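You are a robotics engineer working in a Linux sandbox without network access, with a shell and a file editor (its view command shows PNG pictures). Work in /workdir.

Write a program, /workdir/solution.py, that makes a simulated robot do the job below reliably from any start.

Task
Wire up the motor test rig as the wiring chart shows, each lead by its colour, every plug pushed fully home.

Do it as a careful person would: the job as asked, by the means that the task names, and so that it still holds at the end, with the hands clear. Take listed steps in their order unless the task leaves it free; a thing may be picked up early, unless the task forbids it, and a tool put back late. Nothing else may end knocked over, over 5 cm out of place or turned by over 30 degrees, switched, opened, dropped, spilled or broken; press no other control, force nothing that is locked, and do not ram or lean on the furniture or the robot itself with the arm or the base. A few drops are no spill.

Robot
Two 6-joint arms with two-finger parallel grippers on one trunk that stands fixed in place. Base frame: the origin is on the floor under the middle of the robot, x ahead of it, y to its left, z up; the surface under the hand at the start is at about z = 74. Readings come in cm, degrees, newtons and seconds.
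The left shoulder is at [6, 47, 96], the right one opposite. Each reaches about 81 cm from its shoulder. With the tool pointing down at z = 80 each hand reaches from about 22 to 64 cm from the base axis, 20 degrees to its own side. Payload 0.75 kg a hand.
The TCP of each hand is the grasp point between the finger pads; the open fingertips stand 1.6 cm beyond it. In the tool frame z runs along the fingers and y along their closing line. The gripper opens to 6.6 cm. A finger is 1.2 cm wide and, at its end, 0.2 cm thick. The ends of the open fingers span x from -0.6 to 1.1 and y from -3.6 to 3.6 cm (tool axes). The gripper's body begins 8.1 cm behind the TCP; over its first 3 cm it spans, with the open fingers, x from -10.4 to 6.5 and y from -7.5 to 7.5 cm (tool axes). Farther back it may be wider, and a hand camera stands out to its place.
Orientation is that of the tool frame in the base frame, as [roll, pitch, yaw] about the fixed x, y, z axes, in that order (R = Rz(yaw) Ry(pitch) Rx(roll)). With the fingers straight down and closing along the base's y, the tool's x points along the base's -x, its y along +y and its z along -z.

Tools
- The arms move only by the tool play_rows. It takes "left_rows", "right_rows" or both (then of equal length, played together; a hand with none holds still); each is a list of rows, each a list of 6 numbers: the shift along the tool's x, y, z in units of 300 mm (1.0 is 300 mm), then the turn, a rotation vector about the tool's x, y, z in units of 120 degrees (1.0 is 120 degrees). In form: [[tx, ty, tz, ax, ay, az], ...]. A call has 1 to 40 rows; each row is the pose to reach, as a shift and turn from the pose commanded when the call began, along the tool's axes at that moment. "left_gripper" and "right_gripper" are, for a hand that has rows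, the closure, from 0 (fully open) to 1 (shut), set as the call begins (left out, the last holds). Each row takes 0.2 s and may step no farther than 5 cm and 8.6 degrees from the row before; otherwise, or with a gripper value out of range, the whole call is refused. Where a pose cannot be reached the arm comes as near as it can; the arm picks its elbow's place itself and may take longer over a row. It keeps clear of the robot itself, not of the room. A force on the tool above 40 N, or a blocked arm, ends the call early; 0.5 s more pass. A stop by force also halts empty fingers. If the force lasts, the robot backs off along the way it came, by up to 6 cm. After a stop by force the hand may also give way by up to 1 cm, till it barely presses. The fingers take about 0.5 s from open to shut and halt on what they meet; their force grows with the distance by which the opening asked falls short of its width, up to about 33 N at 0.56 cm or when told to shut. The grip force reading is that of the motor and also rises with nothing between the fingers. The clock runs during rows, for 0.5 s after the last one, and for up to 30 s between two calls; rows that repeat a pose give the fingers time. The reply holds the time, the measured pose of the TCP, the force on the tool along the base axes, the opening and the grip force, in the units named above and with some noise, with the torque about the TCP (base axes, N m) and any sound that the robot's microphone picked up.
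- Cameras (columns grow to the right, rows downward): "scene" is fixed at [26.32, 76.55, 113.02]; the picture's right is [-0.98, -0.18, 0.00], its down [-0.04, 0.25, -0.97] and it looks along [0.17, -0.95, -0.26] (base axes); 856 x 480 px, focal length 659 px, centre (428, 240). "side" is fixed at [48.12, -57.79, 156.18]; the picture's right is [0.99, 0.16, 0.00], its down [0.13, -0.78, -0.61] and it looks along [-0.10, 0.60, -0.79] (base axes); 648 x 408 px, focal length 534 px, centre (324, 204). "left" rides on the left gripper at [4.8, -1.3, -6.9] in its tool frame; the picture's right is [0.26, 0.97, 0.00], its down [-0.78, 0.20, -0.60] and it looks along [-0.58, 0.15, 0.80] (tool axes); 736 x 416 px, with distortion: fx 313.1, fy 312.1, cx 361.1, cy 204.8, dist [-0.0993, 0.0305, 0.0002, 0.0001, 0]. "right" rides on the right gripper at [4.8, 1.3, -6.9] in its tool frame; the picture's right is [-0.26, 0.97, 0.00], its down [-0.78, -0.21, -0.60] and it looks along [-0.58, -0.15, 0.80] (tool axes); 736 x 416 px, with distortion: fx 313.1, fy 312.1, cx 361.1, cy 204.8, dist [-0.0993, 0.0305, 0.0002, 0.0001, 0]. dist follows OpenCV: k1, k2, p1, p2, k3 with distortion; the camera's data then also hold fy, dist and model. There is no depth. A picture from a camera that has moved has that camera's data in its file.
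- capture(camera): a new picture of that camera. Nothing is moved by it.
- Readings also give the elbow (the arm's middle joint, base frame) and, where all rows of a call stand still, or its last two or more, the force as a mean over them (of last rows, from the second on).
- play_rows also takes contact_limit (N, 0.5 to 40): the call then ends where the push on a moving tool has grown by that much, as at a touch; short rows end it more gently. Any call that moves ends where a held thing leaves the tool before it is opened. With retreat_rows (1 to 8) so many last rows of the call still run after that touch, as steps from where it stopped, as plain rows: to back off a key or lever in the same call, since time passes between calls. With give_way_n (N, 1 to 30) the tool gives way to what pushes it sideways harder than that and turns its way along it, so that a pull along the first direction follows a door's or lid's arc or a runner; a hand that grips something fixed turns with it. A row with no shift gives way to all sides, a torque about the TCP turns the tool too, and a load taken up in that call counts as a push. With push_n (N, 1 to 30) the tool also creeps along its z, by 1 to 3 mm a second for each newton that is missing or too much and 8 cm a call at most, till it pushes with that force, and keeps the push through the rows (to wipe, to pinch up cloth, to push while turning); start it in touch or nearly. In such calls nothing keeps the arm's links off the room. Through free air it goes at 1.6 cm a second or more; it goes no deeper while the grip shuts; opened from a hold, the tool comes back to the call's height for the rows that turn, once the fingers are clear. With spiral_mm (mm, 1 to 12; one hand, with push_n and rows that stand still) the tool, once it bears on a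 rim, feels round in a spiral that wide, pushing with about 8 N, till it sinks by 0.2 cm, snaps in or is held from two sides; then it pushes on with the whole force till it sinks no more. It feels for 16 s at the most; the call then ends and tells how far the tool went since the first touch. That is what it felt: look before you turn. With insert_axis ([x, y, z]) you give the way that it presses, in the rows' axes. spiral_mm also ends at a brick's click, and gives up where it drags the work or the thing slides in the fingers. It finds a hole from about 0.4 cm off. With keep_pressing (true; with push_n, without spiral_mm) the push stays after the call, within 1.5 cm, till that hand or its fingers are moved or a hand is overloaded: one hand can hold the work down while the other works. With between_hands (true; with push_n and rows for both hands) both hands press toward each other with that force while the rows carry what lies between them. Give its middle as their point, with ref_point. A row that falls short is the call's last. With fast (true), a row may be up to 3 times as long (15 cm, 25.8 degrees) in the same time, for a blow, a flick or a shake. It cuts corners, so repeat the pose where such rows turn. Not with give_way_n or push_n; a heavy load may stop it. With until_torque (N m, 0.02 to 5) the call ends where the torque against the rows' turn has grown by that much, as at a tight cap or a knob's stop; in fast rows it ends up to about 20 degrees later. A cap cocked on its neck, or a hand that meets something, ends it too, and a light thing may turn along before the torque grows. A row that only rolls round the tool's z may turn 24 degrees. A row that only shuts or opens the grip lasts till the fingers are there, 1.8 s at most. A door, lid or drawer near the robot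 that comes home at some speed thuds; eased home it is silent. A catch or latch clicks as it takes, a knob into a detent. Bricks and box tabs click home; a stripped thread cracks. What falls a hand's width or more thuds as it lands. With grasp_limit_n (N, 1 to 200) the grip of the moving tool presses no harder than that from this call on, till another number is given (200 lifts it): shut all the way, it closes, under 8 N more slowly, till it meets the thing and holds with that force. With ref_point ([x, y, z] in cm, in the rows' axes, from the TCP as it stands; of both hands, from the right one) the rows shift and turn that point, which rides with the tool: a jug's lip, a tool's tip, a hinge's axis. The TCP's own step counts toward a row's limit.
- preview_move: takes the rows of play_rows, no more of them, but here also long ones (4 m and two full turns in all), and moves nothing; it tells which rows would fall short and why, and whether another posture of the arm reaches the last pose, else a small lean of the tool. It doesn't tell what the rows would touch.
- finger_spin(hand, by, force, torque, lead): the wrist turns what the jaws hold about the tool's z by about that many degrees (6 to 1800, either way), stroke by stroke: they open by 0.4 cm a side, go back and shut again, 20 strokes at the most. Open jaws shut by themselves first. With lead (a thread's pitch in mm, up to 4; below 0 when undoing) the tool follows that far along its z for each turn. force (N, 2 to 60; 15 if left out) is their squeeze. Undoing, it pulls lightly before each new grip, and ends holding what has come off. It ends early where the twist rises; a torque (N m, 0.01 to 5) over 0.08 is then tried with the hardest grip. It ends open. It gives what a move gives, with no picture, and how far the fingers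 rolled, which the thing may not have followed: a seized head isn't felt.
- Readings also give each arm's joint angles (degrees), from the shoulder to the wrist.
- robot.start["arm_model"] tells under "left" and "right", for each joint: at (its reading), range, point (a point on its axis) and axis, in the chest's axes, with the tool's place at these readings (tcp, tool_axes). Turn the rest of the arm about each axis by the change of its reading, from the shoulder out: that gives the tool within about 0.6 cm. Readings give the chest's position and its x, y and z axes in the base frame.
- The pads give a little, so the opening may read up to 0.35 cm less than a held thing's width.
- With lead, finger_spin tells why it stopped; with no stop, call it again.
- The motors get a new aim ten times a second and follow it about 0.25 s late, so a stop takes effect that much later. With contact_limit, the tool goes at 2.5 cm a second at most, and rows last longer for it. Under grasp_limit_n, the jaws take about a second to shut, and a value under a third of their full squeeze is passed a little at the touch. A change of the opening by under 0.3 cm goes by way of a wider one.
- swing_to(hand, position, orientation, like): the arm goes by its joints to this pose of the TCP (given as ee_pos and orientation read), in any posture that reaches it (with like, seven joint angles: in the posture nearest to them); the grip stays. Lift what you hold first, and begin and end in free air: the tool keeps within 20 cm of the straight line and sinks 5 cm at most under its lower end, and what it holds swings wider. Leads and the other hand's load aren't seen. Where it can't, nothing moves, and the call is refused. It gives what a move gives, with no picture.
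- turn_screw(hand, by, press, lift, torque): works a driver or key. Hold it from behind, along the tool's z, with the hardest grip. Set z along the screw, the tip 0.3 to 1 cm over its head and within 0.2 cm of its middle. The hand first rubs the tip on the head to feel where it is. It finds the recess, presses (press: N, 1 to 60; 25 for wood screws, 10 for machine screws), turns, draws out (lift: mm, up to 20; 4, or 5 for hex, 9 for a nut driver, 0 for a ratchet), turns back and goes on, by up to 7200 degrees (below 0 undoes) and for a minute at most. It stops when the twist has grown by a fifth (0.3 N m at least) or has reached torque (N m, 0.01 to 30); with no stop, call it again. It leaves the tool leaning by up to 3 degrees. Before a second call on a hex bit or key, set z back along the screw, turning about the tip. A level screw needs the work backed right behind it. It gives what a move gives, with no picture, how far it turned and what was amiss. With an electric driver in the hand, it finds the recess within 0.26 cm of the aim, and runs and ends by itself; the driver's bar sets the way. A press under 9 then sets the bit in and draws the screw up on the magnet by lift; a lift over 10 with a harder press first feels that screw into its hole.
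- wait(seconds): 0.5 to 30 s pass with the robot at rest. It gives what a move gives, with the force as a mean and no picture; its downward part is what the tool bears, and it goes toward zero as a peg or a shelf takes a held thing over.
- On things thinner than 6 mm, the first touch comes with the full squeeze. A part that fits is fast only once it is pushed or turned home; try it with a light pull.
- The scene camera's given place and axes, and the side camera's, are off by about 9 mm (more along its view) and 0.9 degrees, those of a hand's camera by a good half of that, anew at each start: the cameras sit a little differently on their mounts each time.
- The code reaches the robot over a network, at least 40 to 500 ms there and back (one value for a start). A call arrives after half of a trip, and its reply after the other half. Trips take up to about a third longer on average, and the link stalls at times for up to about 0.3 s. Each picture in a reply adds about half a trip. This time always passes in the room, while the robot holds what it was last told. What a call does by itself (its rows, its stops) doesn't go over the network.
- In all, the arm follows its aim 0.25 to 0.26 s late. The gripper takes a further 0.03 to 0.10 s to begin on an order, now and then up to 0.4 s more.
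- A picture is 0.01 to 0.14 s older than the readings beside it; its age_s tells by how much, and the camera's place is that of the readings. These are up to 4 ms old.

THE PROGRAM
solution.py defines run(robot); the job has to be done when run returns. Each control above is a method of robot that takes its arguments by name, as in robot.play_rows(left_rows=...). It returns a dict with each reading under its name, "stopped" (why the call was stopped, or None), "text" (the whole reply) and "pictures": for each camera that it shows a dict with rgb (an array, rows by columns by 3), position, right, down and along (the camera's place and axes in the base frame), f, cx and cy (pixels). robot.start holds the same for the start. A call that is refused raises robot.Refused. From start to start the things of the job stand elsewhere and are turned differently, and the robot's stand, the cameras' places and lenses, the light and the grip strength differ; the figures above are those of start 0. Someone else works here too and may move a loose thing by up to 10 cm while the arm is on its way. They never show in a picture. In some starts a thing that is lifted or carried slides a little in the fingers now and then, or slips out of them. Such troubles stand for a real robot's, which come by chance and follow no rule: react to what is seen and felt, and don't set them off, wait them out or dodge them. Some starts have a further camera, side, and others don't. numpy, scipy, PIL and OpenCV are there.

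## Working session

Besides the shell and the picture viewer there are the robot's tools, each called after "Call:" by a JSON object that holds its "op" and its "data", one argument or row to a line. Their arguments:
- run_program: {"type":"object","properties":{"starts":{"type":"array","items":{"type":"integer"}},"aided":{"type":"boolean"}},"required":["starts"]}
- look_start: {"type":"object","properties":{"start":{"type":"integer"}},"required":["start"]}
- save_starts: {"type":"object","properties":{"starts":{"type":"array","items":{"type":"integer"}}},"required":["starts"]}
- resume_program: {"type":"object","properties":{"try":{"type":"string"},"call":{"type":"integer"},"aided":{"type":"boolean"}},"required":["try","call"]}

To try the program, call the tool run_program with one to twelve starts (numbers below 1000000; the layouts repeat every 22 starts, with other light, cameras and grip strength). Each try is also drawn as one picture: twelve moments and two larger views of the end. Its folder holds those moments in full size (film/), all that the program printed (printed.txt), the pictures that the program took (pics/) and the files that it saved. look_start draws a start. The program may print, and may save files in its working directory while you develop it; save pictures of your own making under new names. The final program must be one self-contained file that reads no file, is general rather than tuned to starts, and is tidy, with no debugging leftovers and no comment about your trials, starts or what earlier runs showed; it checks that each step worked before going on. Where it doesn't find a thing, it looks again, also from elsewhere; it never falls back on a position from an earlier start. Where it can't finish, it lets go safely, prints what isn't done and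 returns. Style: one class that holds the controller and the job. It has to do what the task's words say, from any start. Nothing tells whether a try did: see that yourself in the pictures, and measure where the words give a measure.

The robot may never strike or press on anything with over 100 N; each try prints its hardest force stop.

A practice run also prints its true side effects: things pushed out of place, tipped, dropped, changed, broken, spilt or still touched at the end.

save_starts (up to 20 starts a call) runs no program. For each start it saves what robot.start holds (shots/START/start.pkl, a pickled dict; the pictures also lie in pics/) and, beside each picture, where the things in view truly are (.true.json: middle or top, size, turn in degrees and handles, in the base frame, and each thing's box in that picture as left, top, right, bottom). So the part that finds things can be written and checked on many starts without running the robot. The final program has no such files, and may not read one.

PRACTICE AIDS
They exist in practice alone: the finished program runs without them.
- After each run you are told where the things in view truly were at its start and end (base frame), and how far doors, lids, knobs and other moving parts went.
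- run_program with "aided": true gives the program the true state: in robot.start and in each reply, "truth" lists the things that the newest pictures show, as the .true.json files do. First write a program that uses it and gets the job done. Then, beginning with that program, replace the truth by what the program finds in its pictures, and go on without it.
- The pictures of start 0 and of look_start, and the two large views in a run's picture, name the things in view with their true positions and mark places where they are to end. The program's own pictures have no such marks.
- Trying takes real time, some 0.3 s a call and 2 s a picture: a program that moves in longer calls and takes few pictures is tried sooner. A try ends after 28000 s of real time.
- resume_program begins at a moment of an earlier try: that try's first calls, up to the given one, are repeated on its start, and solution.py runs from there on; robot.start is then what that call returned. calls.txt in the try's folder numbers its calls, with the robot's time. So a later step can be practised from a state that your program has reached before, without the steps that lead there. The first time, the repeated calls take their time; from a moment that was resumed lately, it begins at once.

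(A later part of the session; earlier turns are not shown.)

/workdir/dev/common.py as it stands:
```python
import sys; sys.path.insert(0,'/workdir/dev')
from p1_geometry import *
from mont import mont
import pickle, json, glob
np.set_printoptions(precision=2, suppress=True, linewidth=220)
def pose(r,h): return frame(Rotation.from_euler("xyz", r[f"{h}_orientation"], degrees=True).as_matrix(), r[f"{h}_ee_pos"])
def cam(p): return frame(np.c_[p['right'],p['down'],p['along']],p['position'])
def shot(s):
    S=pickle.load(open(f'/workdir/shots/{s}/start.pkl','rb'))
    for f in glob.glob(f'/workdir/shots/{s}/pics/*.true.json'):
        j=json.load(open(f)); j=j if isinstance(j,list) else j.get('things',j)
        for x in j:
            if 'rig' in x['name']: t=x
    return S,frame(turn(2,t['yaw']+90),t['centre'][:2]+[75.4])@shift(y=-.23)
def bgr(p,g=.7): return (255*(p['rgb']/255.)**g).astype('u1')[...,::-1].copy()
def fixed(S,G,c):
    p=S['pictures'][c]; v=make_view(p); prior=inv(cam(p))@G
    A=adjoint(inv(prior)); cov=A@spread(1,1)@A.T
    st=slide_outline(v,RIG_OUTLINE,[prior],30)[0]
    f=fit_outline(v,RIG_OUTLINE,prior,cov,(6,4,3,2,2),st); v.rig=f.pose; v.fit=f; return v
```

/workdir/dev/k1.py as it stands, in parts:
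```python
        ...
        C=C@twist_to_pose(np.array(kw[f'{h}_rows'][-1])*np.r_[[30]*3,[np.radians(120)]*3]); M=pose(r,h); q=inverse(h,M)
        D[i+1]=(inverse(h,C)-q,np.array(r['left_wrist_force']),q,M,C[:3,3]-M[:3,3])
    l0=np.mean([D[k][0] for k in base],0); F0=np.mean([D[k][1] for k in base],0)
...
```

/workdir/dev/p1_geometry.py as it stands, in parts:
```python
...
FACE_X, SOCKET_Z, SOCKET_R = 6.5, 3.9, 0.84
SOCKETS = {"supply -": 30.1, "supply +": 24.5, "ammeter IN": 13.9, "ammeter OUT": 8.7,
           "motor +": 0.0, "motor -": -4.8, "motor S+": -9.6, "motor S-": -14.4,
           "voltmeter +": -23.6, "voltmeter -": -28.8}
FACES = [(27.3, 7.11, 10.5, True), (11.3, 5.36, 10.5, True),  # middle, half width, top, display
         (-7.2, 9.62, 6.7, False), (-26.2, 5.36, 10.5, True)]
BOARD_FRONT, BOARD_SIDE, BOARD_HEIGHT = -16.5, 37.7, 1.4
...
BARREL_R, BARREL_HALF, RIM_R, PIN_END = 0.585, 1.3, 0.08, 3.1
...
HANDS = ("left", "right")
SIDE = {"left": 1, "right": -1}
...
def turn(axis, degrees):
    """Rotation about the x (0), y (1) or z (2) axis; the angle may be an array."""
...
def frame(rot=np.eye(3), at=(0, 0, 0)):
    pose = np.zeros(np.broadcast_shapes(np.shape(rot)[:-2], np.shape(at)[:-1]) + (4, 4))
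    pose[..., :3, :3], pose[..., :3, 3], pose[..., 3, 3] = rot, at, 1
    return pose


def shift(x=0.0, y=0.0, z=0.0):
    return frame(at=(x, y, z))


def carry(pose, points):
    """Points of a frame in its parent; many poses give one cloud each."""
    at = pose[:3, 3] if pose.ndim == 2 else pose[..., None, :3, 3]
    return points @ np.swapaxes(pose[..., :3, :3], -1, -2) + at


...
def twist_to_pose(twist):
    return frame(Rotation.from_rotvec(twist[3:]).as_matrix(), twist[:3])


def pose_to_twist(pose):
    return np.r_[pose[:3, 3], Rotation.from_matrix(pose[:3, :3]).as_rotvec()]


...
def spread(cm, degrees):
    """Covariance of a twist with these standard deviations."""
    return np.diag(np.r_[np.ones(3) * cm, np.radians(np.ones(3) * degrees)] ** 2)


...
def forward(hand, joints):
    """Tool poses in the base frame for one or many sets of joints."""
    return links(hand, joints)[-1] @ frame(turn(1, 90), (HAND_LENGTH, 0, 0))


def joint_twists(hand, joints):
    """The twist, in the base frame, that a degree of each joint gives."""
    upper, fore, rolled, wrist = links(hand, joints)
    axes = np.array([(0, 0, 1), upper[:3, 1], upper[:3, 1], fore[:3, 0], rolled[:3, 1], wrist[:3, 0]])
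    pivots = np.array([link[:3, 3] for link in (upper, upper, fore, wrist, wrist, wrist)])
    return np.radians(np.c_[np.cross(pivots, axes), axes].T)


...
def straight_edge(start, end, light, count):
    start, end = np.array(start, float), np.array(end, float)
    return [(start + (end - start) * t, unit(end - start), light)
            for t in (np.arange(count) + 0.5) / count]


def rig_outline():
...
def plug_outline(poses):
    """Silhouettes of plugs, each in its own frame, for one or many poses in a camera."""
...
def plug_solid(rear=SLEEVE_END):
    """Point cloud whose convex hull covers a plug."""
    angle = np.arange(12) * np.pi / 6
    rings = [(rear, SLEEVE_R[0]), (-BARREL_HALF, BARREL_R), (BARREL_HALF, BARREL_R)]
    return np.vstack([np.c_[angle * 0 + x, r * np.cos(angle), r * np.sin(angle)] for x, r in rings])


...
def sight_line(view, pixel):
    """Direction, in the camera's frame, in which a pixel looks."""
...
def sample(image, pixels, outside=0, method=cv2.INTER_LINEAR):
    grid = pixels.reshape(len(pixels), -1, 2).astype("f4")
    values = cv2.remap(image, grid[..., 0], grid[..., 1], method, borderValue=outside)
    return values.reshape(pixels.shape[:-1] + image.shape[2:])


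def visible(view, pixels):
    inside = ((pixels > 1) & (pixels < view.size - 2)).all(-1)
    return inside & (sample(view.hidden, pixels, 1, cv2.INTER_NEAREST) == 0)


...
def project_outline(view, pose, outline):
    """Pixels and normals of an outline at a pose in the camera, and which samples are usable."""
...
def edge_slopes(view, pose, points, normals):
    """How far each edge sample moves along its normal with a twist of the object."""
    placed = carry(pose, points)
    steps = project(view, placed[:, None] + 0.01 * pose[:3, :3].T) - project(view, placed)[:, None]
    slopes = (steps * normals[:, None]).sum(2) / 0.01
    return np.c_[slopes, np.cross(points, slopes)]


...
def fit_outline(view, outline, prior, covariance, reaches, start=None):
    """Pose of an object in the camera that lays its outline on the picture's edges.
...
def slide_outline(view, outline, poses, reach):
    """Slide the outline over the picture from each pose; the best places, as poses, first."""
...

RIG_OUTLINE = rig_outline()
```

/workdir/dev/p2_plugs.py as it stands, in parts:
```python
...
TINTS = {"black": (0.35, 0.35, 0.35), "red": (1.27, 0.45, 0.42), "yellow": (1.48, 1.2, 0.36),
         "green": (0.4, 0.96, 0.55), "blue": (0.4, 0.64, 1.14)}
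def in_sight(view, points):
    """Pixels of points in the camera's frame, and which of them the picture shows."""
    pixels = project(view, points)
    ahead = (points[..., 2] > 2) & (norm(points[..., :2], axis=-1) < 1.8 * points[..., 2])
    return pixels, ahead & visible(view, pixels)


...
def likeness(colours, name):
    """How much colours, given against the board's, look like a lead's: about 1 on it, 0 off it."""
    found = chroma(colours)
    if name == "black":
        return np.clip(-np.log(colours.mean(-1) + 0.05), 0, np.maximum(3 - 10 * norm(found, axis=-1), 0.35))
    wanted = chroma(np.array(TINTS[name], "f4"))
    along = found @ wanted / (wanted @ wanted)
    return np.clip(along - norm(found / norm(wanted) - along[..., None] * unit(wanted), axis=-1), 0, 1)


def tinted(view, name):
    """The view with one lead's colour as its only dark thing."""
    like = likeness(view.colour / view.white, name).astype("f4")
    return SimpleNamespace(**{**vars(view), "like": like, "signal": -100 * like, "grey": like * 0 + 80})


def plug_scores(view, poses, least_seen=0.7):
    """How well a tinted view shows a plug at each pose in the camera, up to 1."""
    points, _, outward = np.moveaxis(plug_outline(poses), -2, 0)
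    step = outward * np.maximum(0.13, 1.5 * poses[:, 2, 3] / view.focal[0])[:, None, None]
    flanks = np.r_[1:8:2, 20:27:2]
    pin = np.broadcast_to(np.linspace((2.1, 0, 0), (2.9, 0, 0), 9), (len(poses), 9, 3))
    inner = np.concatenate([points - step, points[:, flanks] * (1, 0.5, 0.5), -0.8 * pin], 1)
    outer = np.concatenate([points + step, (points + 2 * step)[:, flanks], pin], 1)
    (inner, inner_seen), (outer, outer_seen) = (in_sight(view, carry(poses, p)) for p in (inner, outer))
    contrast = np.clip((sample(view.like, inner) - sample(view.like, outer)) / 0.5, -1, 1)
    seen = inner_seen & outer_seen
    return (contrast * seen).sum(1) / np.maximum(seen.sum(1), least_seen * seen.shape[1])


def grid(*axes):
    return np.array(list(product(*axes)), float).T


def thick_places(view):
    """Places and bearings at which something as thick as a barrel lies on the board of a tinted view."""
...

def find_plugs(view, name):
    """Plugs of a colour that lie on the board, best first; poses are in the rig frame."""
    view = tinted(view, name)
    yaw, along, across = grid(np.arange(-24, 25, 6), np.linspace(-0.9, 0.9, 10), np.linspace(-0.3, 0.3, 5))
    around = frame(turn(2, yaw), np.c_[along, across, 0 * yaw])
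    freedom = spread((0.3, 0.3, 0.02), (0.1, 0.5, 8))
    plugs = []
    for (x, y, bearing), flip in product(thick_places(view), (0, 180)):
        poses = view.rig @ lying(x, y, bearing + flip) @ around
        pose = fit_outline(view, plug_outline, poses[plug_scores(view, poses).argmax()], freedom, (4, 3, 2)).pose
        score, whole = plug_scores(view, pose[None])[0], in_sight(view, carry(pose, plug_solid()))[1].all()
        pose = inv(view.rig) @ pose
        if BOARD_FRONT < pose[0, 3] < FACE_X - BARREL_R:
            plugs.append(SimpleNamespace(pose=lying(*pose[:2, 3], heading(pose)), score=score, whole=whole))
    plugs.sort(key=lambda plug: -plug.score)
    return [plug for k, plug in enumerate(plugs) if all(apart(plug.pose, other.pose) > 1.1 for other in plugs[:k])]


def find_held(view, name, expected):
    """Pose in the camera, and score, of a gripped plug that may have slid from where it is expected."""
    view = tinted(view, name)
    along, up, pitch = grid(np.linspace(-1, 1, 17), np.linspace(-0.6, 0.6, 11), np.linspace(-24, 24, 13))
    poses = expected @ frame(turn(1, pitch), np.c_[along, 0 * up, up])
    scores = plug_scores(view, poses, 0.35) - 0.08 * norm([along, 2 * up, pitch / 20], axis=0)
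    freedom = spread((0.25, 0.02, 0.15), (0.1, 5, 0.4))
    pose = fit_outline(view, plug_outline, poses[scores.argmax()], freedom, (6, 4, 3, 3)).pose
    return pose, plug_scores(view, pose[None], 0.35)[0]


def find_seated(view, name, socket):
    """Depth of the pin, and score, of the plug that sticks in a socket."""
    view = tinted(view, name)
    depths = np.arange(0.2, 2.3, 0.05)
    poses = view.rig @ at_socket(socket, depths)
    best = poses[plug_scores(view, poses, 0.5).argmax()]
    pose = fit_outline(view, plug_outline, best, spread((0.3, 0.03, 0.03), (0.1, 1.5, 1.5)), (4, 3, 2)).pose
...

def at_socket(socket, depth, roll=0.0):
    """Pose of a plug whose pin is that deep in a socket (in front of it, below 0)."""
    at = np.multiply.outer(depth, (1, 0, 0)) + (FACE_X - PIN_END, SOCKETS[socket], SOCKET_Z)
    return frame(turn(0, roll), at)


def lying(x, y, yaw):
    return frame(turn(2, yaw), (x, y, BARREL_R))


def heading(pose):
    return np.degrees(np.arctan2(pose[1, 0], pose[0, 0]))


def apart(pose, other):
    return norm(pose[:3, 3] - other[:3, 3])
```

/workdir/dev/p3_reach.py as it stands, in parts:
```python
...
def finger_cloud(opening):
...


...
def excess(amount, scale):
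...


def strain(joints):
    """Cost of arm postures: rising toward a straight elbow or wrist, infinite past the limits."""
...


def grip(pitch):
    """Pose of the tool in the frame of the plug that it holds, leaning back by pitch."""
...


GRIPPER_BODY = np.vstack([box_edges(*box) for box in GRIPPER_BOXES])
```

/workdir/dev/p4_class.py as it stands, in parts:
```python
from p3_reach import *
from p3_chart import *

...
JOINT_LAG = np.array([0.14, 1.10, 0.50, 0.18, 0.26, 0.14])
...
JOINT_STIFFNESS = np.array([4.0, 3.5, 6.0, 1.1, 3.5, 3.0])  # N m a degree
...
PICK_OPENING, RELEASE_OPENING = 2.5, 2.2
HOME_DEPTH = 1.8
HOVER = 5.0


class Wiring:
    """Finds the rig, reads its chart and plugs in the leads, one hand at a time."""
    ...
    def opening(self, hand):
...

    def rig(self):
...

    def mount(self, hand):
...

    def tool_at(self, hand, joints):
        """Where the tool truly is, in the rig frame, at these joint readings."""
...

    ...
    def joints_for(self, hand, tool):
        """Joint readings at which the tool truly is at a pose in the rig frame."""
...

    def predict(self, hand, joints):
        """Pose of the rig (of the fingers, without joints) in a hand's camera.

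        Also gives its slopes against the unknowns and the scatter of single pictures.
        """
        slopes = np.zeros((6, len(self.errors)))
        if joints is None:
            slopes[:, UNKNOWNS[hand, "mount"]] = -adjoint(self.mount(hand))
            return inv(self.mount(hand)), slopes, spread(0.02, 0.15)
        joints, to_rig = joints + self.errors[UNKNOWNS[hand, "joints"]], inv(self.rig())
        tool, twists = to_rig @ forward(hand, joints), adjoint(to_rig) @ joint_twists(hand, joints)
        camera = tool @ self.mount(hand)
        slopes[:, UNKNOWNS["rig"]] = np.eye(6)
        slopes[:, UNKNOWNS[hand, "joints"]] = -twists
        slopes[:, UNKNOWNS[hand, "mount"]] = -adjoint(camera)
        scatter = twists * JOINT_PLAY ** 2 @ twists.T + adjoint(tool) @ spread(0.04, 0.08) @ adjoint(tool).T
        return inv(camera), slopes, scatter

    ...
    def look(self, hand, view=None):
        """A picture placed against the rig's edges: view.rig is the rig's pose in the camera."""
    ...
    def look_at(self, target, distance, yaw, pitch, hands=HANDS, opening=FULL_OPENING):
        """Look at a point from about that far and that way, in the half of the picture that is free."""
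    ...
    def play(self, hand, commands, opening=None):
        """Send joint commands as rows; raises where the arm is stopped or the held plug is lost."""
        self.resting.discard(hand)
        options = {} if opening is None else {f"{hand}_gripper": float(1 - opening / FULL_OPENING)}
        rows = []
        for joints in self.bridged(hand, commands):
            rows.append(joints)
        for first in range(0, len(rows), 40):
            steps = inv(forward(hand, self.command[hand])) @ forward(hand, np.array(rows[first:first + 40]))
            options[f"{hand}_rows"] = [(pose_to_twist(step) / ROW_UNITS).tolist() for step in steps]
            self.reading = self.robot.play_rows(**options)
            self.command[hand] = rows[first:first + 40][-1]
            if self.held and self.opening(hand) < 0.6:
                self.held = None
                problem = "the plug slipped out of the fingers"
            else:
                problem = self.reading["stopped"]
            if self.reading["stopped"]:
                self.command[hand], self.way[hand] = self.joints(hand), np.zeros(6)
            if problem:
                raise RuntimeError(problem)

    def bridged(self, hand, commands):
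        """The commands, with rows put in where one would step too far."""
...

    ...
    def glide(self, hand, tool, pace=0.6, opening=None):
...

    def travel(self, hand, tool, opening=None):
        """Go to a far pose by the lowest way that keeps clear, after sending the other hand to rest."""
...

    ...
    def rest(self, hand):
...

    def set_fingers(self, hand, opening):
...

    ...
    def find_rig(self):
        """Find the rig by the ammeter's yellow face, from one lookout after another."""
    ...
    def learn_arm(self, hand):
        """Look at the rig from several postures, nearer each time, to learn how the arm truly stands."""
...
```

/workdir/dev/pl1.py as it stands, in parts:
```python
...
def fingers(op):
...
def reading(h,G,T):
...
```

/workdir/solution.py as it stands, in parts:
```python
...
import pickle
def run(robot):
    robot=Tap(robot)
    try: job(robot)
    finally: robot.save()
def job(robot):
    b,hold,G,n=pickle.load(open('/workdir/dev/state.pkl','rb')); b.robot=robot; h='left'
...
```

```bash
cd /workdir && python3 - <<'E'
s=open('/workdir/dev/p1_geometry.py').read()
s=s.replace("return frame(Rotation.from_rotvec(twist[3:]).as_matrix(), twist[:3])","return frame(Rotation.from_rotvec(twist[..., 3:]).as_matrix(), twist[..., :3])")
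s=s.replace('''

RIG_OUTLINE = rig_outline()''','''

def search_outline(view, outline, prior, doubt):
    """Fit an outline near where it is expected, searching as widely as the doubt asks."""
    pixels, normals, usable = project_outline(view, prior, outline)
    usable &= visible(view, pixels)
    if usable.sum() < 8:
        return SimpleNamespace(pose=prior, information=np.zeros((6, 6)), matched=0, share=0.0)
    slopes = edge_slopes(view, prior, outline[usable, 0], normals[usable])
    sigma = np.sqrt(np.percentile((slopes @ doubt * slopes).sum(1), 80))
    starts, reaches = [prior], (6, 4, 3, 2, 2)
    if sigma > 2.5:
        draws = np.random.default_rng(0).multivariate_normal(np.zeros(6), doubt, int(min(sigma, 24)))
        starts += slide_outline(view, outline, [prior, *(prior @ twist_to_pose(draws))], min(3 * sigma + 4, 60))[:3]
        reaches = (10, 8) + reaches
    return max((fit_outline(view, outline, prior, doubt, reaches, start) for start in starts),
               key=lambda fit: fit.matched)


RIG_OUTLINE = rig_outline()''')
open('/workdir/dev/p1_geometry.py','w').write(s)
s=open('/workdir/dev/p2_plugs.py').read()
a=s.index('def plug_scores('); b=s.index('def grid(')
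s=s[:a]+'''def plug_scores(view, poses, reach=0.13, least_seen=0.7):
    """How well a tinted view shows a plug at each pose in the camera, up to 1.

    Pairs of points, just within and just outside the silhouette, are compared part by part.
    """
    points, _, outward = np.moveaxis(plug_outline(poses), -2, 0)
    step = outward * np.maximum(reach, 1.3 * poses[:, 2, 3] / view.focal[0])[:, None, None]
    pin = np.broadcast_to(np.linspace((2.1, 0, 0), (2.9, 0, 0), 6), (len(poses), 6, 3))
    inner, outer = np.concatenate([points - step, -0.8 * pin], 1), np.concatenate([points + step, pin], 1)
    (inner, inner_seen), (outer, outer_seen) = (in_sight(view, carry(poses, p)) for p in (inner, outer))
    seen = inner_seen & outer_seen
    contrast = np.clip((sample(view.like, inner) - sample(view.like, outer)) / 0.45, -1, 1) * seen
    mean = contrast.sum(1) / np.maximum(seen.sum(1), least_seen * seen.shape[1])
    starts = [0, 8, 11, 19, 27, 30, 38]
    parts = (np.add.reduceat(contrast, starts, 1) + 2 * mean[:, None]) / (np.add.reduceat(seen, starts, 1) + 2)
    return (mean + parts.min(1)) / 2


def climb(scores, pose, cm, degrees, rounds=4):
    """The pose near a given one that scores best, by drawing ever closer around the best draws."""
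    random, wide = np.random.default_rng(0), np.sqrt(np.diag(spread(cm, degrees)))
    mean, sigma = np.zeros(6), wide
    for _ in range(rounds):
        twists = mean + sigma * random.standard_normal((250, 6))
        best = twists[np.argsort(-scores(pose @ twist_to_pose(twists)))[:12]]
        mean, sigma = best.mean(0), 1.2 * best.std(0) + 0.04 * wide
    return pose @ twist_to_pose(mean)


'''+s[b:]
a=s.index('def find_plugs('); b=s.index('def find_held(')
s=s[:a]+'''def find_plugs(view, name):
    """Plugs of a colour that lie on the board, best first; poses are in the rig frame."""
    view, plugs = tinted(view, name), []
    for (x, y, bearing), flip in product(thick_places(view), (0, 180)):
        pose = view.rig @ lying(x, y, bearing + flip)
        for cm, degrees, reach in (((0.6, 0.25, 0), 16, 0.18), ((0.25, 0.08, 0), 6, 0.08)):
            pose = climb(lambda poses: plug_scores(view, poses, reach), pose, cm, (0, 0, degrees), 3)
        score, whole = plug_scores(view, pose[None])[0], in_sight(view, carry(pose, plug_solid()))[1].all()
        pose = inv(view.rig) @ pose
        if BOARD_FRONT < pose[0, 3] < FACE_X - BARREL_R:
            plugs.append(SimpleNamespace(pose=pose, score=score, whole=whole))
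    plugs.sort(key=lambda plug: -plug.score)
    return [plug for k, plug in enumerate(plugs) if all(apart(plug.pose, other.pose) > 1.1 for other in plugs[:k])]


'''+s[b:]
open('/workdir/dev/p2_plugs.py','w').write(s)
E
sed -i 's/\[0::2\]/[int(sys.argv[1])::2]/' dev/x3.py; (python3 dev/x3.py 0 > v/o0 &  python3 dev/x3.py 1 > v/o1; wait); cat v/o0 v/o1 | sed 's/np.float64//g;s/array//g'
```

```text
0.8923544937709593
blue 41 41 score [0.69 0.72 0.78 0.83 0.85] err [-0.04 -0.05 -0.84] [0.12 0.04 2.08] flips []
   false [(0.46, 11, ([-0.1, -6.9])), (0.34, 24, ([ -1.1, -22.1])), (0.33, 31, ([ -0.2, -26.9])), (0.33, 31, ([  1.8, -27.4]))] missed [(6, 33), (7, 34), (38, 26), (43, 31)]
green 33 33 score [0.7  0.75 0.78 0.81 0.84] err [-0.06 -0.06 -0.86] [0.17 0.04 1.78] flips []
   false [(0.38, 24, ([-7.4, -7.9])), (0.36, 25, ([-7.4, -7.6])), (0.33, 27, ([ -5.4, -27.2])), (0.31, 24, ([ -7.5, -19. ]))] missed []
black 40 37 score [0.43 0.54 0.68 0.76 0.8 ] err [-0.16  0.   -0.1 ] [ 0.08  0.03 46.54] flips [(1, (0.55)), (46, (0.55)), (50, (0.65))]
   false [(0.57, 7, ([-3.8, -5.4])), (0.47, 43, ([-3.8, -5.4])), (0.46, 8, ([-3.8, -5.6])), (0.44, 2, ([-4.1,  8. ]))] missed [(17, 30), (17, 30)]
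yellow 13 13 score [0.76 0.79 0.83 0.85 0.86] err [-0.13 -0.01 -0.99] [0.16 0.03 0.95] flips []
   false [(0.36, 24, ([-10.8, -25.2])), (0.36, 25, ([-11.5, -26.7])), (0.34, 24, ([-10.7, -19.2])), (0.34, 25, ([-10.7, -19.5]))] missed []
red 18 18 score [0.75 0.75 0.8  0.81 0.83] err [-0.11  0.02  0.14] [0.15 0.04 0.92] flips []
   false [(0.31, 15, ([-10.7,  19.5])), (0.31, 32, ([-10.6,  19.4])), (0.3, 15, ([-10.8,  23.1])), (0.3, 32, ([-10.8,  23.9]))] missed []
0.9337044339913587
blue 50 50 score [0.7  0.72 0.76 0.82 0.84] err [-0.04 -0.02  0.11] [0.08 0.05 2.74] flips []
   false [(0.34, 11, ([-0.2, -7.4])), (0.33, 28, ([  1.7, -27.4])), (0.32, 43, ([ -0.9, -22.4])), (0.3, 27, ([  2.3, -25.1]))] missed [(24, 27), (25, 36), (25, 34)]
green 38 38 score [0.66 0.68 0.75 0.82 0.84] err [-0.03 -0.04 -0.25] [0.11 0.04 1.61] flips []
   false [(0.33, 28, ([ -5.3, -27.3])), (0.3, 7, ([ -7.5, -19. ])), (0.3, 9, ([ -5.5, -27.1])), (0.3, 30, ([ -5. , -27.2]))] missed [(25, 33), (25, 31)]
black 34 32 score [0.53 0.58 0.71 0.75 0.79] err [-0.18 -0.    0.1 ] [0.08 0.03 1.36] flips []
   false [(0.54, 41, ([-3.8, -5.4])), (0.52, 25, ([-7.7,  8.7])), (0.45, 15, ([-3.7,  7.5])), (0.45, 41, ([-4.1,  7.8]))] missed []
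yellow 15 15 score [0.76 0.79 0.82 0.83 0.84] err [-0.08 -0.02 -1.11] [0.2  0.05 1.15] flips []
   false [(0.35, 26, ([-13.1, -26.9])), (0.34, 26, ([-11.6, -26.7])), (0.34, 26, ([-10.6, -19.7])), (0.34, 43, ([-10.5, -20.3]))] missed [(25, 30)]
red 17 17 score [0.75 0.75 0.79 0.79 0.8 ] err [-0.19  0.01  0.15] [0.15 0.04 1.06] flips []
   false [(0.33, 2, ([-11.5,  28.2])), (0.33, 50, ([-10.8,   7.9])), (0.3, 16, ([-14. ,  24.4])), (0.3, 16, ([-10.5,  19.5]))] missed []
```

```bash
cd /workdir && cat > dev/p3_chart.py <<'E'
from p2_plugs import *

# The chart's sheet: its terminals, in the order of the sockets, and the boxes drawn around them.
TERMINALS = (19.73, 15.91, 8.73, 5.25, -0.64, -3.89, -7.18, -10.43, -16.63, -20.15)
TERMINAL_R, BOX_TOP, BOX_BOTTOM = 0.83, 7.26, -1.89
BOXES = ((22.87, 12.70), (10.85, 3.02), (1.29, -12.32), (-14.55, -22.30))
CHART_AT, CHART_LEAN = np.array([23.0, -6.0, 29.0]), 15
TABLE_Z = 74.0


def yellow_patches(view, camera):
    """Sight lines to the largest yellow patches, in the frame that the camera's pose is given in."""
    free = view.colour[view.hidden == 0]
    white = np.median(free[free.mean(1) >= np.median(free.mean(1))], 0)
    mask = ((likeness(view.colour / white, "yellow") > 0.5) & (view.hidden == 0)).astype("u1")
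    mask = cv2.morphologyEx(cv2.morphologyEx(mask, cv2.MORPH_OPEN, np.ones((5, 5))), cv2.MORPH_CLOSE, np.ones((15, 15)))
    _, _, stats, middles = cv2.connectedComponentsWithStats(mask)
    order = 1 + np.argsort(-stats[1:, cv2.CC_STAT_AREA])[:3]
    return [camera[:3, :3] @ sight_line(view, middles[k]) for k in order if stats[k, cv2.CC_STAT_AREA] > 300]


def rig_guesses(view, camera):
    """Poses of the rig, in the base frame, that would put the ammeter's face on a yellow patch."""
    middle, _, top, _ = FACES[1]
    face = np.array([FACE_X, middle, top / 2])
    drop = TABLE_Z + BOARD_HEIGHT + face[2] - camera[2, 3]
    return [frame(at=camera[:3, 3] + line * drop / line[2] - face)
            for line in yellow_patches(view, camera) if line[2] < -0.2]


def chart_outline():
    samples = []
    for y, angle in product(TERMINALS, np.radians(np.linspace(-45, 225, 10))):
        out = np.array([0, np.cos(angle), np.sin(angle)])
        samples.append(((0, y, 0) + TERMINAL_R * out, (0, -out[2], out[1]), out))
    for left, right in BOXES[1:]:
        for y, sign in ((left, 1), (right, -1)):
            samples += straight_edge((0, y, BOX_BOTTOM + 0.6), (0, y, BOX_TOP - 0.6), (0, sign, 0), 14)
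        for z, sign in ((BOX_TOP, 1), (BOX_BOTTOM, -1)):
            samples += straight_edge((0, left - 0.6, z), (0, right + 0.6, z), (0, 0, sign), 14)
    return np.array(samples, float)


def chart_colours(view):
    """The sockets that the chart joins with each colour, or None where it is not plainly seen."""
    camera, darkest = inv(view.rig), view.colour.min(2)
    inked = SimpleNamespace(**{**vars(view), "grey": darkest, "signal": darkest})
    fits = []
    for line in yellow_patches(view, camera):
        patch = camera[:3, 3] + line * (CHART_AT[0] - camera[0, 3]) / max(line[0], 0.1)
        if patch[2] > 15:
            sheet = frame(turn(1, CHART_LEAN), patch) @ shift(0, -np.mean(BOXES[1]), -(BOX_TOP + BOX_BOTTOM) / 2)
            fits.append(search_outline(inked, chart_outline(), view.rig @ sheet, spread((3, 2, 2), (1.5, 4, 4))))
    fit = max(fits, key=lambda fit: fit.matched, default=None)
    if fit is None or fit.matched < 110 or fit.share < 0.6:
        return None
    across, up = grid(*[np.linspace(-0.35, 0.35, 4)] * 2)
    pixels, seen = in_sight(view, carry(fit.pose, np.array([np.c_[0 * up, y + across, up] for y in TERMINALS])))
    gaps = [(0, (a[1] + b[0]) / 2, z) for a, b in zip(BOXES, BOXES[1:]) for z in (-1, 1, 3, 5)]
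    paper, paper_seen = in_sight(view, carry(fit.pose, np.array(gaps)))
    if not seen.all() or not paper_seen.any():
        return None
    inks = np.median(sample(view.colour, pixels), 1) / np.median(sample(view.colour, paper)[paper_seen], 0)
    names = list(TINTS) * 2
    likes = np.array([likeness(inks, name) for name in names])
    rows, terminals = linear_sum_assignment(-likes)
    if likes[rows, terminals].min() < 0.45:
        return None
    return {name: [list(SOCKETS)[k] for row, k in zip(rows, terminals) if names[row] == name] for name in TINTS}
E
cat > dev/p5_job.py <<'E'

    def read_chart(self):
        for aside, distance, yaw in ((0, 42, 0), (10, 46, -20), (-10, 46, 20), (0, 36, 25), (0, 50, -30)):
            view = self.look_at(CHART_AT + (0, aside, 0), distance, yaw, 56)
            self.chart = view and chart_colours(view) or {}
            if self.chart:
                return
        raise RuntimeError("the chart could not be read")

    # ---------------------------------------------------------------------------- loose plugs

    def note_plugs(self, view, colour):
        """Bring the list of a colour's loose plugs up to date; gives those that the picture shows."""
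        found = [plug.pose for plug in find_plugs(view, colour) if plug.whole and plug.score > 0.5][:2]
        unseen = [pose for pose in self.loose[colour] if all(apart(pose, new) > 1.5 for new in found)
                  and not (in_sight(view, carry(view.rig @ pose, plug_solid()))[1].all()
                           and apart(pose, inv(view.rig)) < 30)]
        self.loose[colour] = (found + unseen)[:2]
        return found

    def survey(self, colours, y=0.0, x=-6.0, distance=28):
        view = self.look_at((x, y, 0), distance, 0, 8)
        for colour in colours if view else ():
            self.note_plugs(view, colour)

    def locate(self, colour):
        """The loose plug of a colour that lies nearest the instruments; searches where none is known."""
        middle = np.mean([SOCKETS[socket] for socket in self.chart[colour]])
        spots = [(y, -6, 28) for y in sorted((0, -14, 14, -26, 26), key=lambda y: abs(y - middle / 3))]
        spots += [(y, x, 20) for y in range(-30, 31, 12) for x in (0, -11)]
        for spot in spots:
            if not self.loose[colour]:
                self.survey([colour], *spot)
        if not self.loose[colour]:
            raise RuntimeError(f"no loose {colour} plug was found")
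        return max(self.loose[colour], key=lambda pose: pose[0, 3])

    # ------------------------------------------------------------------------------- planning

    def best_grasp(self, hand, plug, tool):
        """Cost and pose, in the plug's frame, of the best way to take a lying plug in that grip."""
        skew, roll = grid(np.arange(-20, 21, 5), np.arange(-20, 21, 5))
        grasps = frame(turn(2, skew) @ turn(0, roll)) @ tool
        costs = self.cost(hand, plug @ grasps, PICK_OPENING) + (skew / 9) ** 2 + (roll / 11) ** 2
        costs += strain(self.joints_for(hand, shift(z=HOVER) @ plug @ grasps)) / 2
        return costs.min(), grasps[costs.argmin()]

    def best_roll(self, hand, socket, tool):
        """Cost and roll about the pin of the best way to push a plug home in that grip."""
        rolls = np.arange(-45.0, 46, 5)
        home, start = (at_socket(socket, depth, rolls) @ tool for depth in (HOME_DEPTH, -STAND_OFF))
        costs = self.cost(hand, home, RELEASE_OPENING - 0.4) + strain(self.joints_for(hand, start))
        costs += (rolls / 25) ** 2 + excess(70 - self.joints_for(hand, home)[:, 2], 12)
        return costs.min(), rolls[costs.argmin()]

    def spot_costs(self, hand, spots, tool, plug):
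        """Cost of laying a plug, which comes from a given pose, at each spot, or of taking it there."""
        others = [pose for poses in self.loose.values() for pose in poses if pose is not plug]
        costs = self.cost(hand, spots @ tool, PICK_OPENING) + strain(self.joints_for(hand, shift(z=HOVER) @ spots @ tool))
        for other in others:
            costs += excess(7 - norm(spots[:, :3, 3] - other[:3, 3], axis=1), 1)
        return costs + (norm(spots[:, :3, 3] - plug[:3, 3], axis=1) / 18) ** 2

    def plan(self, plug, socket):
        """Hand, grasp and grip for a plug, and a spot to lay it at where it can't go in directly."""
        ways = [(hand, grip(pitch), ((pitch - 30) / 8) ** 2) for hand, pitch in product(HANDS, (20, 28, 35, 42))]
        grasps = [self.best_grasp(hand, plug, tool) for hand, tool, _ in ways]
        pushes = [self.best_roll(hand, socket, tool)[0] + dislike for hand, tool, dislike in ways]
        options = [(cost + push, hand, grasp, tool, None)
                   for (hand, tool, _), (cost, grasp), push in zip(ways, grasps, pushes)]
        if min(option[0] for option in options) > RELAY_COST:
            spots = laying_spots()
            costs = [self.spot_costs(hand, spots, tool, plug) for hand, tool, _ in ways]
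            onward = np.min([cost + push for cost, push in zip(costs, pushes)], 0)
            for (hand, tool, dislike), (cost, grasp), laying in zip(ways, grasps, costs):
                totals = RELAY_COST + cost + (dislike + laying) / 2 + onward
                options.append((totals.min(), hand, grasp, tool, spots[totals.argmin()]))
        cost, *plan = min(options, key=lambda option: option[0])
        if not np.isfinite(cost):
            raise RuntimeError("the plug lies out of reach")
        return plan

    # ------------------------------------------------------------------------------- handling

    def sight_plug(self, hand, colour, plug):
        """The lying plug's pose as now seen; raises where it is no longer about there."""
        for pose in self.note_plugs(self.look(hand), colour):
            if apart(pose, plug) < 1.5 and pose[:3, 0] @ plug[:3, 0] > np.cos(np.radians(20)):
                return pose
        raise RuntimeError("the plug is not where it was")

    def pick(self, hand, colour, plug, grasp, tool):
        self.travel(hand, shift(z=HOVER) @ plug @ grasp, PICK_OPENING)
        for heights in ((3.3, 1.8), (0.8, 0)):
            plug = self.sight_plug(hand, colour, plug)
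            for height in heights:
                self.glide(hand, shift(z=height) @ plug @ grasp, 0.8)
        along, _, up = (inv(self.tool(hand) @ inv(tool)) @ plug)[:3, 3]
        self.loose[colour] = [pose for pose in self.loose[colour] if pose is not plug]
        self.set_fingers(hand, 0)
        if not 0.8 < self.opening(hand) < 1.3:
            raise RuntimeError("the fingers did not close on a plug")
        self.held = SimpleNamespace(hand=hand, colour=colour, pose=inv(tool) @ shift(along, 0, up))
        self.glide(hand, shift(z=HOVER) @ self.tool(hand), 1.5)
        self.check_held(hand)

    def check_held(self, hand):
        """Look how the plug now sits in the fingers, and where the hand is."""
        view = self.look(hand)
        if self.held.colour != "black":
            view.hidden = view.fingers[-SIDE[hand]]
        pose, score = find_held(view, self.held.colour, inv(self.mount(hand)) @ self.held.pose)
        if score < 0.4:
            raise RuntimeError("no plug is seen in the fingers")
        self.held.pose = self.mount(hand) @ pose

    def lay_down(self, hand, spot=None):
        """Put the held plug on the board, at a given spot or at a free one nearby."""
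        tool, colour = inv(self.held.pose), self.held.colour
        if spot is None:
            spots = laying_spots()
            spot = spots[self.spot_costs(hand, spots, tool, self.tool(hand) @ self.held.pose).argmin()]
        fingertips = carry(spot @ tool, finger_cloud(self.opening(hand)))[:, 2].min()
        goal = shift(z=max(0.15 - fingertips, 0.1)) @ spot @ tool
        self.travel(hand, shift(z=HOVER) @ goal)
        self.look(hand)
        for height in (2.5, 1.0, 0):
            self.glide(hand, shift(z=height) @ goal, 0.8)
        self.held = None
        self.loose[colour] = [spot] + self.loose[colour][:1]
        self.set_fingers(hand, PICK_OPENING)
        self.glide(hand, shift(z=HOVER) @ goal, 1.2)
        self.note_plugs(self.look(hand), colour)

    def pin(self, hand, socket):
        """The held pin's tip against a socket's mouth: depth, to the left and up."""
        return carry(self.tool(hand) @ self.held.pose, np.array([PIN_END, 0, 0])) - (FACE_X, SOCKETS[socket], SOCKET_Z)

    def insert(self, hand, socket):
        """Bring the pin before the socket and push; after a miss, aim a little to one side."""
        offsets = list(AIM_OFFSETS)
        for _ in range(len(offsets) + 4):
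            cost, roll = self.best_roll(hand, socket, inv(self.held.pose))
            if not np.isfinite(cost) or not offsets:
                break

            def aim(depth):
                return shift(0, *offsets[0]) @ at_socket(socket, depth, roll) @ inv(self.held.pose)

            self.travel(hand, aim(-STAND_OFF))
            for depths in ((-3.2, -2.1), (-1.4, -0.9), (-0.4,)):
                self.check_held(hand)
                for depth in depths:
                    self.glide(hand, aim(depth))
            if norm(self.pin(hand, socket)[1:] - offsets[0]) < 0.22:
                if self.push(hand, socket, aim):
                    return
                offsets.pop(0)
            self.glide(hand, aim(-STAND_OFF))
            self.check_held(hand)
        raise RuntimeError(f"the plug did not go into {socket}")

    def push(self, hand, socket, aim):
        """Slide the pin in and press until it snaps home; tells whether it did."""
        lag = self.command[hand] - self.joints(hand)
        unloaded, depth, home = lag - self.way[hand] * JOINT_LAG, self.pin(hand, socket)[0], False
        for newtons, goal in ((0, 0.1), (1, 0.55), (3, 0.95), (6, None), (10, None), (14, None),
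                              (17, None), (20, None), (23, None), (26, None), (29, None)):
            joints = self.joints_for(hand, aim(goal or min(depth + 0.3, HOME_DEPTH + 0.2)))
            try:
                self.play(hand, [joints + lag + self.give(hand, joints, newtons)] * 3)
            except RuntimeError:
                if not self.held:
                    raise
            depth, home = self.pin(hand, socket)[0], "snap" in str(self.reading.get("heard"))
            if home or self.reading["stopped"] or depth > HOME_DEPTH + 0.6 or (newtons >= 3 and depth < 0.55):
                break
        self.play(hand, [self.joints(hand) + unloaded] * 3)
        self.way[hand] = np.zeros(6)
        return home

    def give(self, hand, joints, newtons):
        """By how much the soft joints give way when the pin presses with that force."""
        twists = np.degrees(joint_twists(hand, joints))
        pin = carry(forward(hand, joints) @ self.held.pose, np.array([PIN_END, 0, 0]))
        levers = (twists[:3].T + np.cross(twists[3:].T, pin)) @ self.rig()[:3, 0] / 100
        return newtons * levers / JOINT_STIFFNESS

    def let_go(self, hand, socket):
        """Release the plug in its socket, draw back and look whether it sits home."""
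        colour, self.held = self.held.colour, None
        self.plugged.add(socket)
        self.set_fingers(hand, RELEASE_OPENING)
        self.glide(hand, self.tool(hand) @ shift(z=-4.5), 0.8)
        return find_seated(self.look(hand), colour, socket)

    # -------------------------------------------------------------------------------- the job

    def connect(self, colour):
        """Take one plug of a lead to a socket, or to a spot from where it can go there."""
        plug = self.locate(colour)
        socket = min(set(self.chart[colour]) - self.plugged, key=lambda socket: SOCKETS[socket] * plug[1, 0])
        hand, grasp, tool, spot = self.plan(plug, socket)
        self.pick(hand, colour, plug, grasp, tool)
        if spot is None:
            self.insert(hand, socket)
            self.let_go(hand, socket)
        else:
            self.lay_down(hand, spot)

    def recover(self):
        """After a failed step: lay down what is held, and lift the hands off the work."""
        if self.held:
            self.lay_down(self.held.hand)
        for hand in set(HANDS) - self.resting:
            if self.opening(hand) < 2:
                self.set_fingers(hand, RELEASE_OPENING)
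            if self.tool(hand)[2, 3] < HOVER:
                self.glide(hand, self.tool(hand) @ shift(z=-4), 1.0)

    def wire(self, colour):
        for _ in range(10):
            if self.plugged >= set(self.chart[colour]):
                return
            try:
                self.connect(colour)
            except RuntimeError as problem:
                print(f"{colour} lead: {problem}")
                self.recover()

    def prepare(self):
        self.find_rig()
        for hand in HANDS:
            self.learn_arm(hand)
        self.read_chart()
        self.survey(TINTS)

    def work(self):
        self.prepare()
        for colour in sorted(TINTS, key=lambda colour: -max([pose[0, 3] for pose in self.loose[colour]], default=-99)):
            self.wire(colour)
        for hand in set(HANDS) - self.resting:
            self.rest(hand)
        print("Not plugged:", set(SOCKETS) - self.plugged)
E
python3 - <<'E'
s=open('/workdir/dev/p4_class.py').read()
s=s.replace("HOVER = 5.0\n","""HOVER, STAND_OFF = 5.0, 5.0
RELAY_COST = 12.0
AIM_OFFSETS = [(0, 0), (0, 0), (0, 0.28), (0, -0.28), (0.28, 0), (-0.28, 0)]
ROW_UNITS = np.r_[[30.0] * 3, [np.radians(120)] * 3]
""")
s=s.replace("""        rows = []
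        for joints in self.bridged(hand, commands):
            rows.append(joints)
""","""        rows = list(self.bridged(hand, commands))
""")
open('/workdir/dev/p4_class.py','w').write(s)
s=open('/workdir/dev/p3_reach.py').read()
s=s.replace('''

GRIPPER_BODY =''','''

def laying_spots():
    x, y, yaw = grid((-12, -8, -4), np.arange(-28, 29, 4), (-40, 0, 40))
    return frame(turn(2, yaw), np.c_[x, y, 0 * x + BARREL_R])


GRIPPER_BODY =''')
open('/workdir/dev/p3_reach.py','w').write(s)
s=open('/workdir/dev/p2_plugs.py').read()
a=s.index('def find_held('); b=s.index('def at_socket(')
s=s[:a]+'''def find_held(view, name, expected):
    """Pose in the camera, and score, of a gripped plug that may have slid from where it is expected."""
    view, pose = tinted(view, name), expected
    for cm, degrees, reach in (((0.45, 0, 0.25), 10, 0.15), ((0.2, 0.02, 0.1), 4, 0.06)):
        pose = climb(lambda poses: plug_scores(view, poses, reach, 0.35), pose, cm, (0, degrees, 0))
    return pose, plug_scores(view, pose[None], 0.13, 0.35)[0]


def find_seated(view, name, socket):
    """Depth of the pin, and score, of the plug that sticks in a socket."""
    view, pose = tinted(view, name), view.rig @ at_socket(socket, 1.5)
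    for cm, degrees, reach in (((0.5, 0.05, 0.05), 1.5, 0.15), ((0.15, 0.03, 0.03), 1, 0.06)):
        pose = climb(lambda poses: plug_scores(view, poses, reach, 0.5), pose, cm, (0, degrees, degrees))
    return (inv(view.rig) @ pose)[0, 3] + PIN_END - FACE_X, plug_scores(view, pose[None], 0.13, 0.5)[0]


'''+s[b:]
s=s.replace("np.maximum(3 - 10 * norm(found, axis=-1), 0.35)","np.maximum(2.6 - 12 * norm(found, axis=-1), 0.35)")
open('/workdir/dev/p2_plugs.py','w').write(s)
E
cat > dev/build.py <<'E'
import re
parts=[open(f'/workdir/dev/{n}.py').read() for n in ('p1_geometry','p2_plugs','p3_chart','p3_reach','p4_class','p5_job')]
s=parts[0]
for p in parts[1:5]: s+='\n'+re.sub(r'from p\w+ import \*\n','',p)
s+=parts[5]+'\n\ndef run(robot):\n    Wiring(robot).work()\n'
open('/workdir/dev/sol.py','w').write(s)
E
python3 dev/build.py && python3 -c "
import sys; sys.path.insert(0,'dev'); import sol"; wc dev/sol.py
```

```text
 1206  7461 60858 dev/sol.py
```

```bash
cd /workdir && cat > dev/wrap.py <<'E'
"""Development wrapper: logs calls, pictures and perception results."""
import sys; sys.path.insert(0,'/workdir/dev')
import sol, pickle, time, traceback, copy
from sol import *
np.set_printoptions(precision=2, suppress=True, linewidth=220)
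def pack(r):
    r=dict(r); r['pictures']={k:{**p,'rgb':cv2.imencode('.png',p['rgb'],[16,1])[1]} for k,p in r.get('pictures',{}).items()}; return r
def unpack(r):
    r=dict(r); r['pictures']={k:{**p,'rgb':cv2.imdecode(p['rgb'],1)} for k,p in r.get('pictures',{}).items()}; return r
class Tap:
    def __init__(s,robot,out): s.r=robot; s.start=robot.start; s.Refused=robot.Refused; s.log=[]; s.truth=robot.start.get('truth') or []; s.out=out; s.cap=None
    def __getattr__(s,n):
        def f(**kw):
            r=getattr(s.r,n)(**kw); s.log.append((n,kw,pack(r)))
            if n=='capture':
                s.cap=len(s.log)-1
                if r.get('truth'): s.truth=r['truth']
            elif r.get('stopped') or r.get('heard'): s.out('   >>',r.get('stopped'),r.get('heard'))
            return r
        return f
class Replay:
    Refused=ValueError
    def __init__(s,D): s.start=unpack(D['start']); s.it=iter(D['log'])
    def __getattr__(s,n):
        def f(**kw):
            m,_,r=next(s.it); assert m==n,(m,n); return unpack(r)
        return f
def debug(robot,job=lambda w:w.work(),save=True,cls=None):
    F=open('debug.txt','w') if save else sys.stdout; P=[]; t0=time.time()
    def out(*a): print(f'[{len(tap.log)}]',*a,file=F,flush=True)
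    tap=Tap(robot,out); G=None
    for x in tap.truth:
        if 'rig' in x['name']: G=frame(turn(2,x['yaw']+90),x['centre'][:2]+[75.4])@shift(y=-.23)
    def true_plugs(c): return [carry(inv(G),np.array(x['centre'])) for x in tap.truth if x['name']==c+' plug'] if G is not None else []
    def miss(c,pose):
        p=carry(pose,np.array([.5,0,0])); T=true_plugs(c)
        return min((p-t for t in T),key=norm) if T else None
    def spy(name,show):
        g=getattr(sol,name); g=getattr(g,'raw',g)
        def f(view,*a):
            r=g(view,*a); P.append(dict(fn=name,cap=tap.cap,rig=getattr(view,'rig',None),hidden=cv2.imencode('.png',view.hidden)[1],white=getattr(view,'white',None),args=a,res=r,true={c:true_plugs(c) for c in TINTS}))
            out('  ',name,*show(view,r,*a)); return r
        f.raw=g; setattr(sol,name,f)
    R=lambda x:round(float(x),2)
    spy('find_plugs',lambda v,r,c:[c]+[f'{p.pose[:2,3]} {heading(p.pose):.0f} s{p.score:.2f}{"" if p.whole else " part"} e{miss(c,p.pose)}' for p in r if p.score>.35])
    def held(v,r,c,e):
        d=pose_to_twist(inv(e)@r[0]); return [c,'s',R(r[1]),'moved',d[[0,1,2]],R(np.degrees(d[4])),'e',miss(c,inv(v.rig)@r[0])]
    spy('find_held',held)
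    spy('find_seated',lambda v,r,c,s:[c,s,'depth',R(r[0]),'s',R(r[1]),'true',[t for t in true_plugs(c) if abs(t[1]-SOCKETS[s])<1.5 and t[2]>2]])
    spy('chart_colours',lambda v,r:[r])
    spy('rig_guesses',lambda v,r,c:[[g[:2,3] for g in r],'true',None if G is None else G[:2,3]])
    class W(cls or Wiring):
        def look(s,hand,view=None):
            v=super().look(hand,view); e=pose_to_twist(inv(s.tool(hand))@inv(s.residual[hand])@s.tool(hand))
            out(' look',hand,v.matched,'at',s.tool(hand)[:3,3],'res',e[:3],np.degrees(e[3:]))
            P.append(dict(fn='look',cap=tap.cap,rig=v.rig,hand=hand,matched=v.matched,mount=s.mount(hand),opening=s.opening(hand))); return v
        def glide(s,hand,tool,*a,**k):
            super().glide(hand,tool,*a,**k); out(' glide',tool[:3,3],'err',s.tool(hand)[:3,3]-tool[:3,3])
        def travel(s,hand,tool,*a,**k):
            super().travel(hand,tool,*a,**k); out(' travel',hand,tool[:3,3],'err',s.tool(hand)[:3,3]-tool[:3,3],'q',s.joints(hand).round())
        def route(s,hand,goal,op):
            p=super().route(hand,goal,op)
            if len(p)>1: out('  via',[s.tool_at(hand,q)[:3,3].round(1) for q in p[:-1]])
            return p
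        def plan(s,plug,socket):
            r=super().plan(plug,socket); e=Rotation.from_matrix((r[1]@inv(r[2]))[:3,:3]).as_euler('ZXY',degrees=True)
            out('PLAN',socket,r[0],'from',plug[:2,3],round(heading(plug)),'pitch',round(np.degrees(np.arcsin(r[2][0,2]))),'skew,roll',e[:2].round(),'spot',None if r[3] is None else (r[3][:2,3],round(heading(r[3])))); return r
        def push(s,hand,socket,aim):
            s.sock=socket; s.F0=np.array(s.reading[hand+'_wrist_force']); out(' push from',s.pin(hand,socket),'F0',s.F0,'q',s.joints(hand).round())
            try: r=super().push(hand,socket,aim)
            finally: s.sock=None
            out(' PUSH',socket,r); return r
        sock=None
        def play(s,hand,commands,opening=None):
            try: super().play(hand,commands,opening)
            finally:
                if s.sock and s.held: out('   pin',s.pin(hand,s.sock),'dF',(np.array(s.reading[hand+'_wrist_force'])-s.F0)@s.rig()[:3,:3],'|F|',R(norm(s.reading[hand+'_wrist_force'])))
        def set_fingers(s,hand,op):
            super().set_fingers(hand,op); out(' fingers',s.opening(hand),s.reading[hand+'_gripper_force'])
        def recover(s):
            out('RECOVER',repr(sys.exc_info()[1])); super().recover()
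    w=W(tap)
    try: job(w)
    except Exception: traceback.print_exc(file=F); print(traceback.format_exc()[-600:])
    finally:
        out('rig',pose_to_twist(inv(G)@w.rig())*[1,1,1,57.3,57.3,57.3] if G is not None else w.rig()[:3,3],[w.errors[UNKNOWNS[h,'joints']] for h in HANDS])
        print('calls',len(tap.log),'clock',w.reading['clock'],'real',round(time.time()-t0))
        if save: pickle.dump(dict(start=pack(tap.start),log=tap.log,P=P,G=G),open('log.pkl','wb'))
    return w
E
cat > solution.py <<'E'
import sys; sys.path.insert(0,'/workdir/dev')
import wrap
def run(robot):
    wrap.debug(robot,lambda w:w.prepare())
E
```

```text
(no output)
```

Call:
{"op": "run_program", "data": {
  "starts": [0,11],
  "aided": true
}}

```text
start 0: the program ran to its end; ended at 51 s after 24 calls; force stops 0; side effects: none; picture: runs/009_start0/film.png
truly, at the start (base frame, cm): red test lead middle [35.6, 10.3, 75.7]; red plug middle [33.8, -3.1, 76.0], turned 180.0 degrees; red plug middle [37.4, -3.1, 76.0], turned 1.0 degrees; yellow test lead middle [35.7, -27.1, 75.7]; yellow plug middle [33.8, -13.7, 76.0], turned 0.0 degrees; yellow plug middle [37.5, -13.7, 76.0], turned 180.0 degrees; black test lead middle [42.6, 13.4, 75.6]; black plug middle [40.8, -3.1, 76.0], turned 0.0 degrees; black plug middle [44.4, -3.0, 76.0], turned 0.0 degrees; green test lead middle [42.7, -27.0, 75.7]; green plug middle [40.8, -13.7, 76.0], turned 177.0 degrees; green plug middle [44.4, -13.7, 76.0], turned 180.0 degrees; blue test lead middle [49.7, -27.0, 75.7]; blue plug middle [47.8, -13.6, 76.0], turned 180.0 degrees; blue plug middle [51.4, -13.6, 76.0], turned 179.0 degrees; motor test rig middle [48.1, -8.3, 81.0], turned -90.0 degrees
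truly, at the end (base frame, cm): red test lead middle [35.6, 10.3, 75.7]; red plug middle [33.8, -3.1, 76.0], turned 180.0 degrees; red plug middle [37.4, -3.1, 76.0], turned 1.0 degrees; yellow test lead middle [35.7, -27.1, 75.7]; yellow plug middle [33.8, -13.7, 76.0], turned 0.0 degrees; yellow plug middle [37.5, -13.7, 76.0], turned 180.0 degrees; black test lead middle [42.6, 13.4, 75.6]; black plug middle [40.8, -3.1, 76.0], turned 0.0 degrees; black plug middle [44.4, -3.0, 76.0], turned 0.0 degrees; green test lead middle [42.7, -27.0, 75.7]; green plug middle [40.8, -13.7, 76.0], turned 177.0 degrees; green plug middle [44.4, -13.7, 76.0], turned 180.0 degrees; blue test lead middle [49.7, -27.0, 75.7]; blue plug middle [47.8, -13.6, 76.0], turned 180.0 degrees; blue plug middle [51.4, -13.6, 76.0], turned 179.0 degrees; motor test rig middle [48.1, -8.3, 81.0], turned -90.0 degrees
calls 24 clock 51.0 real 100

start 11: the program ran to its end; ended at 65 s after 27 calls; force stops 0; side effects: none; picture: runs/009_start11/film.png
truly, at the start (base frame, cm): red test lead middle [28.6, 1.7, 75.7]; red plug middle [27.4, -11.8, 76.0], turned -178.0 degrees; red plug middle [31.0, -11.6, 76.0], turned 4.0 degrees; yellow test lead middle [30.4, -35.7, 75.7]; yellow plug middle [27.9, -22.4, 76.0], turned 3.0 degrees; yellow plug middle [31.6, -22.2, 76.0], turned -177.0 degrees; black test lead middle [35.4, 5.0, 75.6]; black plug middle [34.5, -11.5, 76.0], turned 3.0 degrees; black plug middle [38.0, -11.3, 76.0], turned 3.0 degrees; green test lead middle [37.4, -35.3, 75.7]; green plug middle [34.9, -22.1, 76.0], turned 179.0 degrees; green plug middle [38.6, -21.9, 76.0], turned -178.0 degrees; blue test lead middle [44.4, -35.0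, 75.7]; blue plug middle [41.9, -21.7, 76.0], turned -178.0 degrees; blue plug middle [45.5, -21.5, 76.0], turned -178.0 degrees; motor test rig middle [42.0, -16.4, 81.0], turned -87.0 degrees
truly, at the end (base frame, cm): red test lead middle [28.6, 1.7, 75.7]; red plug middle [27.4, -11.8, 76.0], turned -178.0 degrees; red plug middle [31.0, -11.6, 76.0], turned 4.0 degrees; yellow test lead middle [30.4, -35.7, 75.7]; yellow plug middle [27.9, -22.4, 76.0], turned 3.0 degrees; yellow plug middle [31.6, -22.2, 76.0], turned -177.0 degrees; black test lead middle [35.4, 5.0, 75.6]; black plug middle [34.5, -11.5, 76.0], turned 3.0 degrees; black plug middle [38.0, -11.3, 76.0], turned 3.0 degrees; green test lead middle [37.4, -35.3, 75.7]; green plug middle [34.9, -22.1, 76.0], turned 179.0 degrees; green plug middle [38.6, -21.9, 76.0], turned -178.0 degrees; blue test lead middle [44.4, -35.0, 75.7]; blue plug middle [41.9, -21.7, 76.0], turned -178.0 degrees; blue plug middle [45.5, -21.5, 76.0], turned -178.0 degrees; motor test rig middle [42.0, -16.4, 81.0], turned -87.0 degrees
calls 27 clock 64.5 real 118
```

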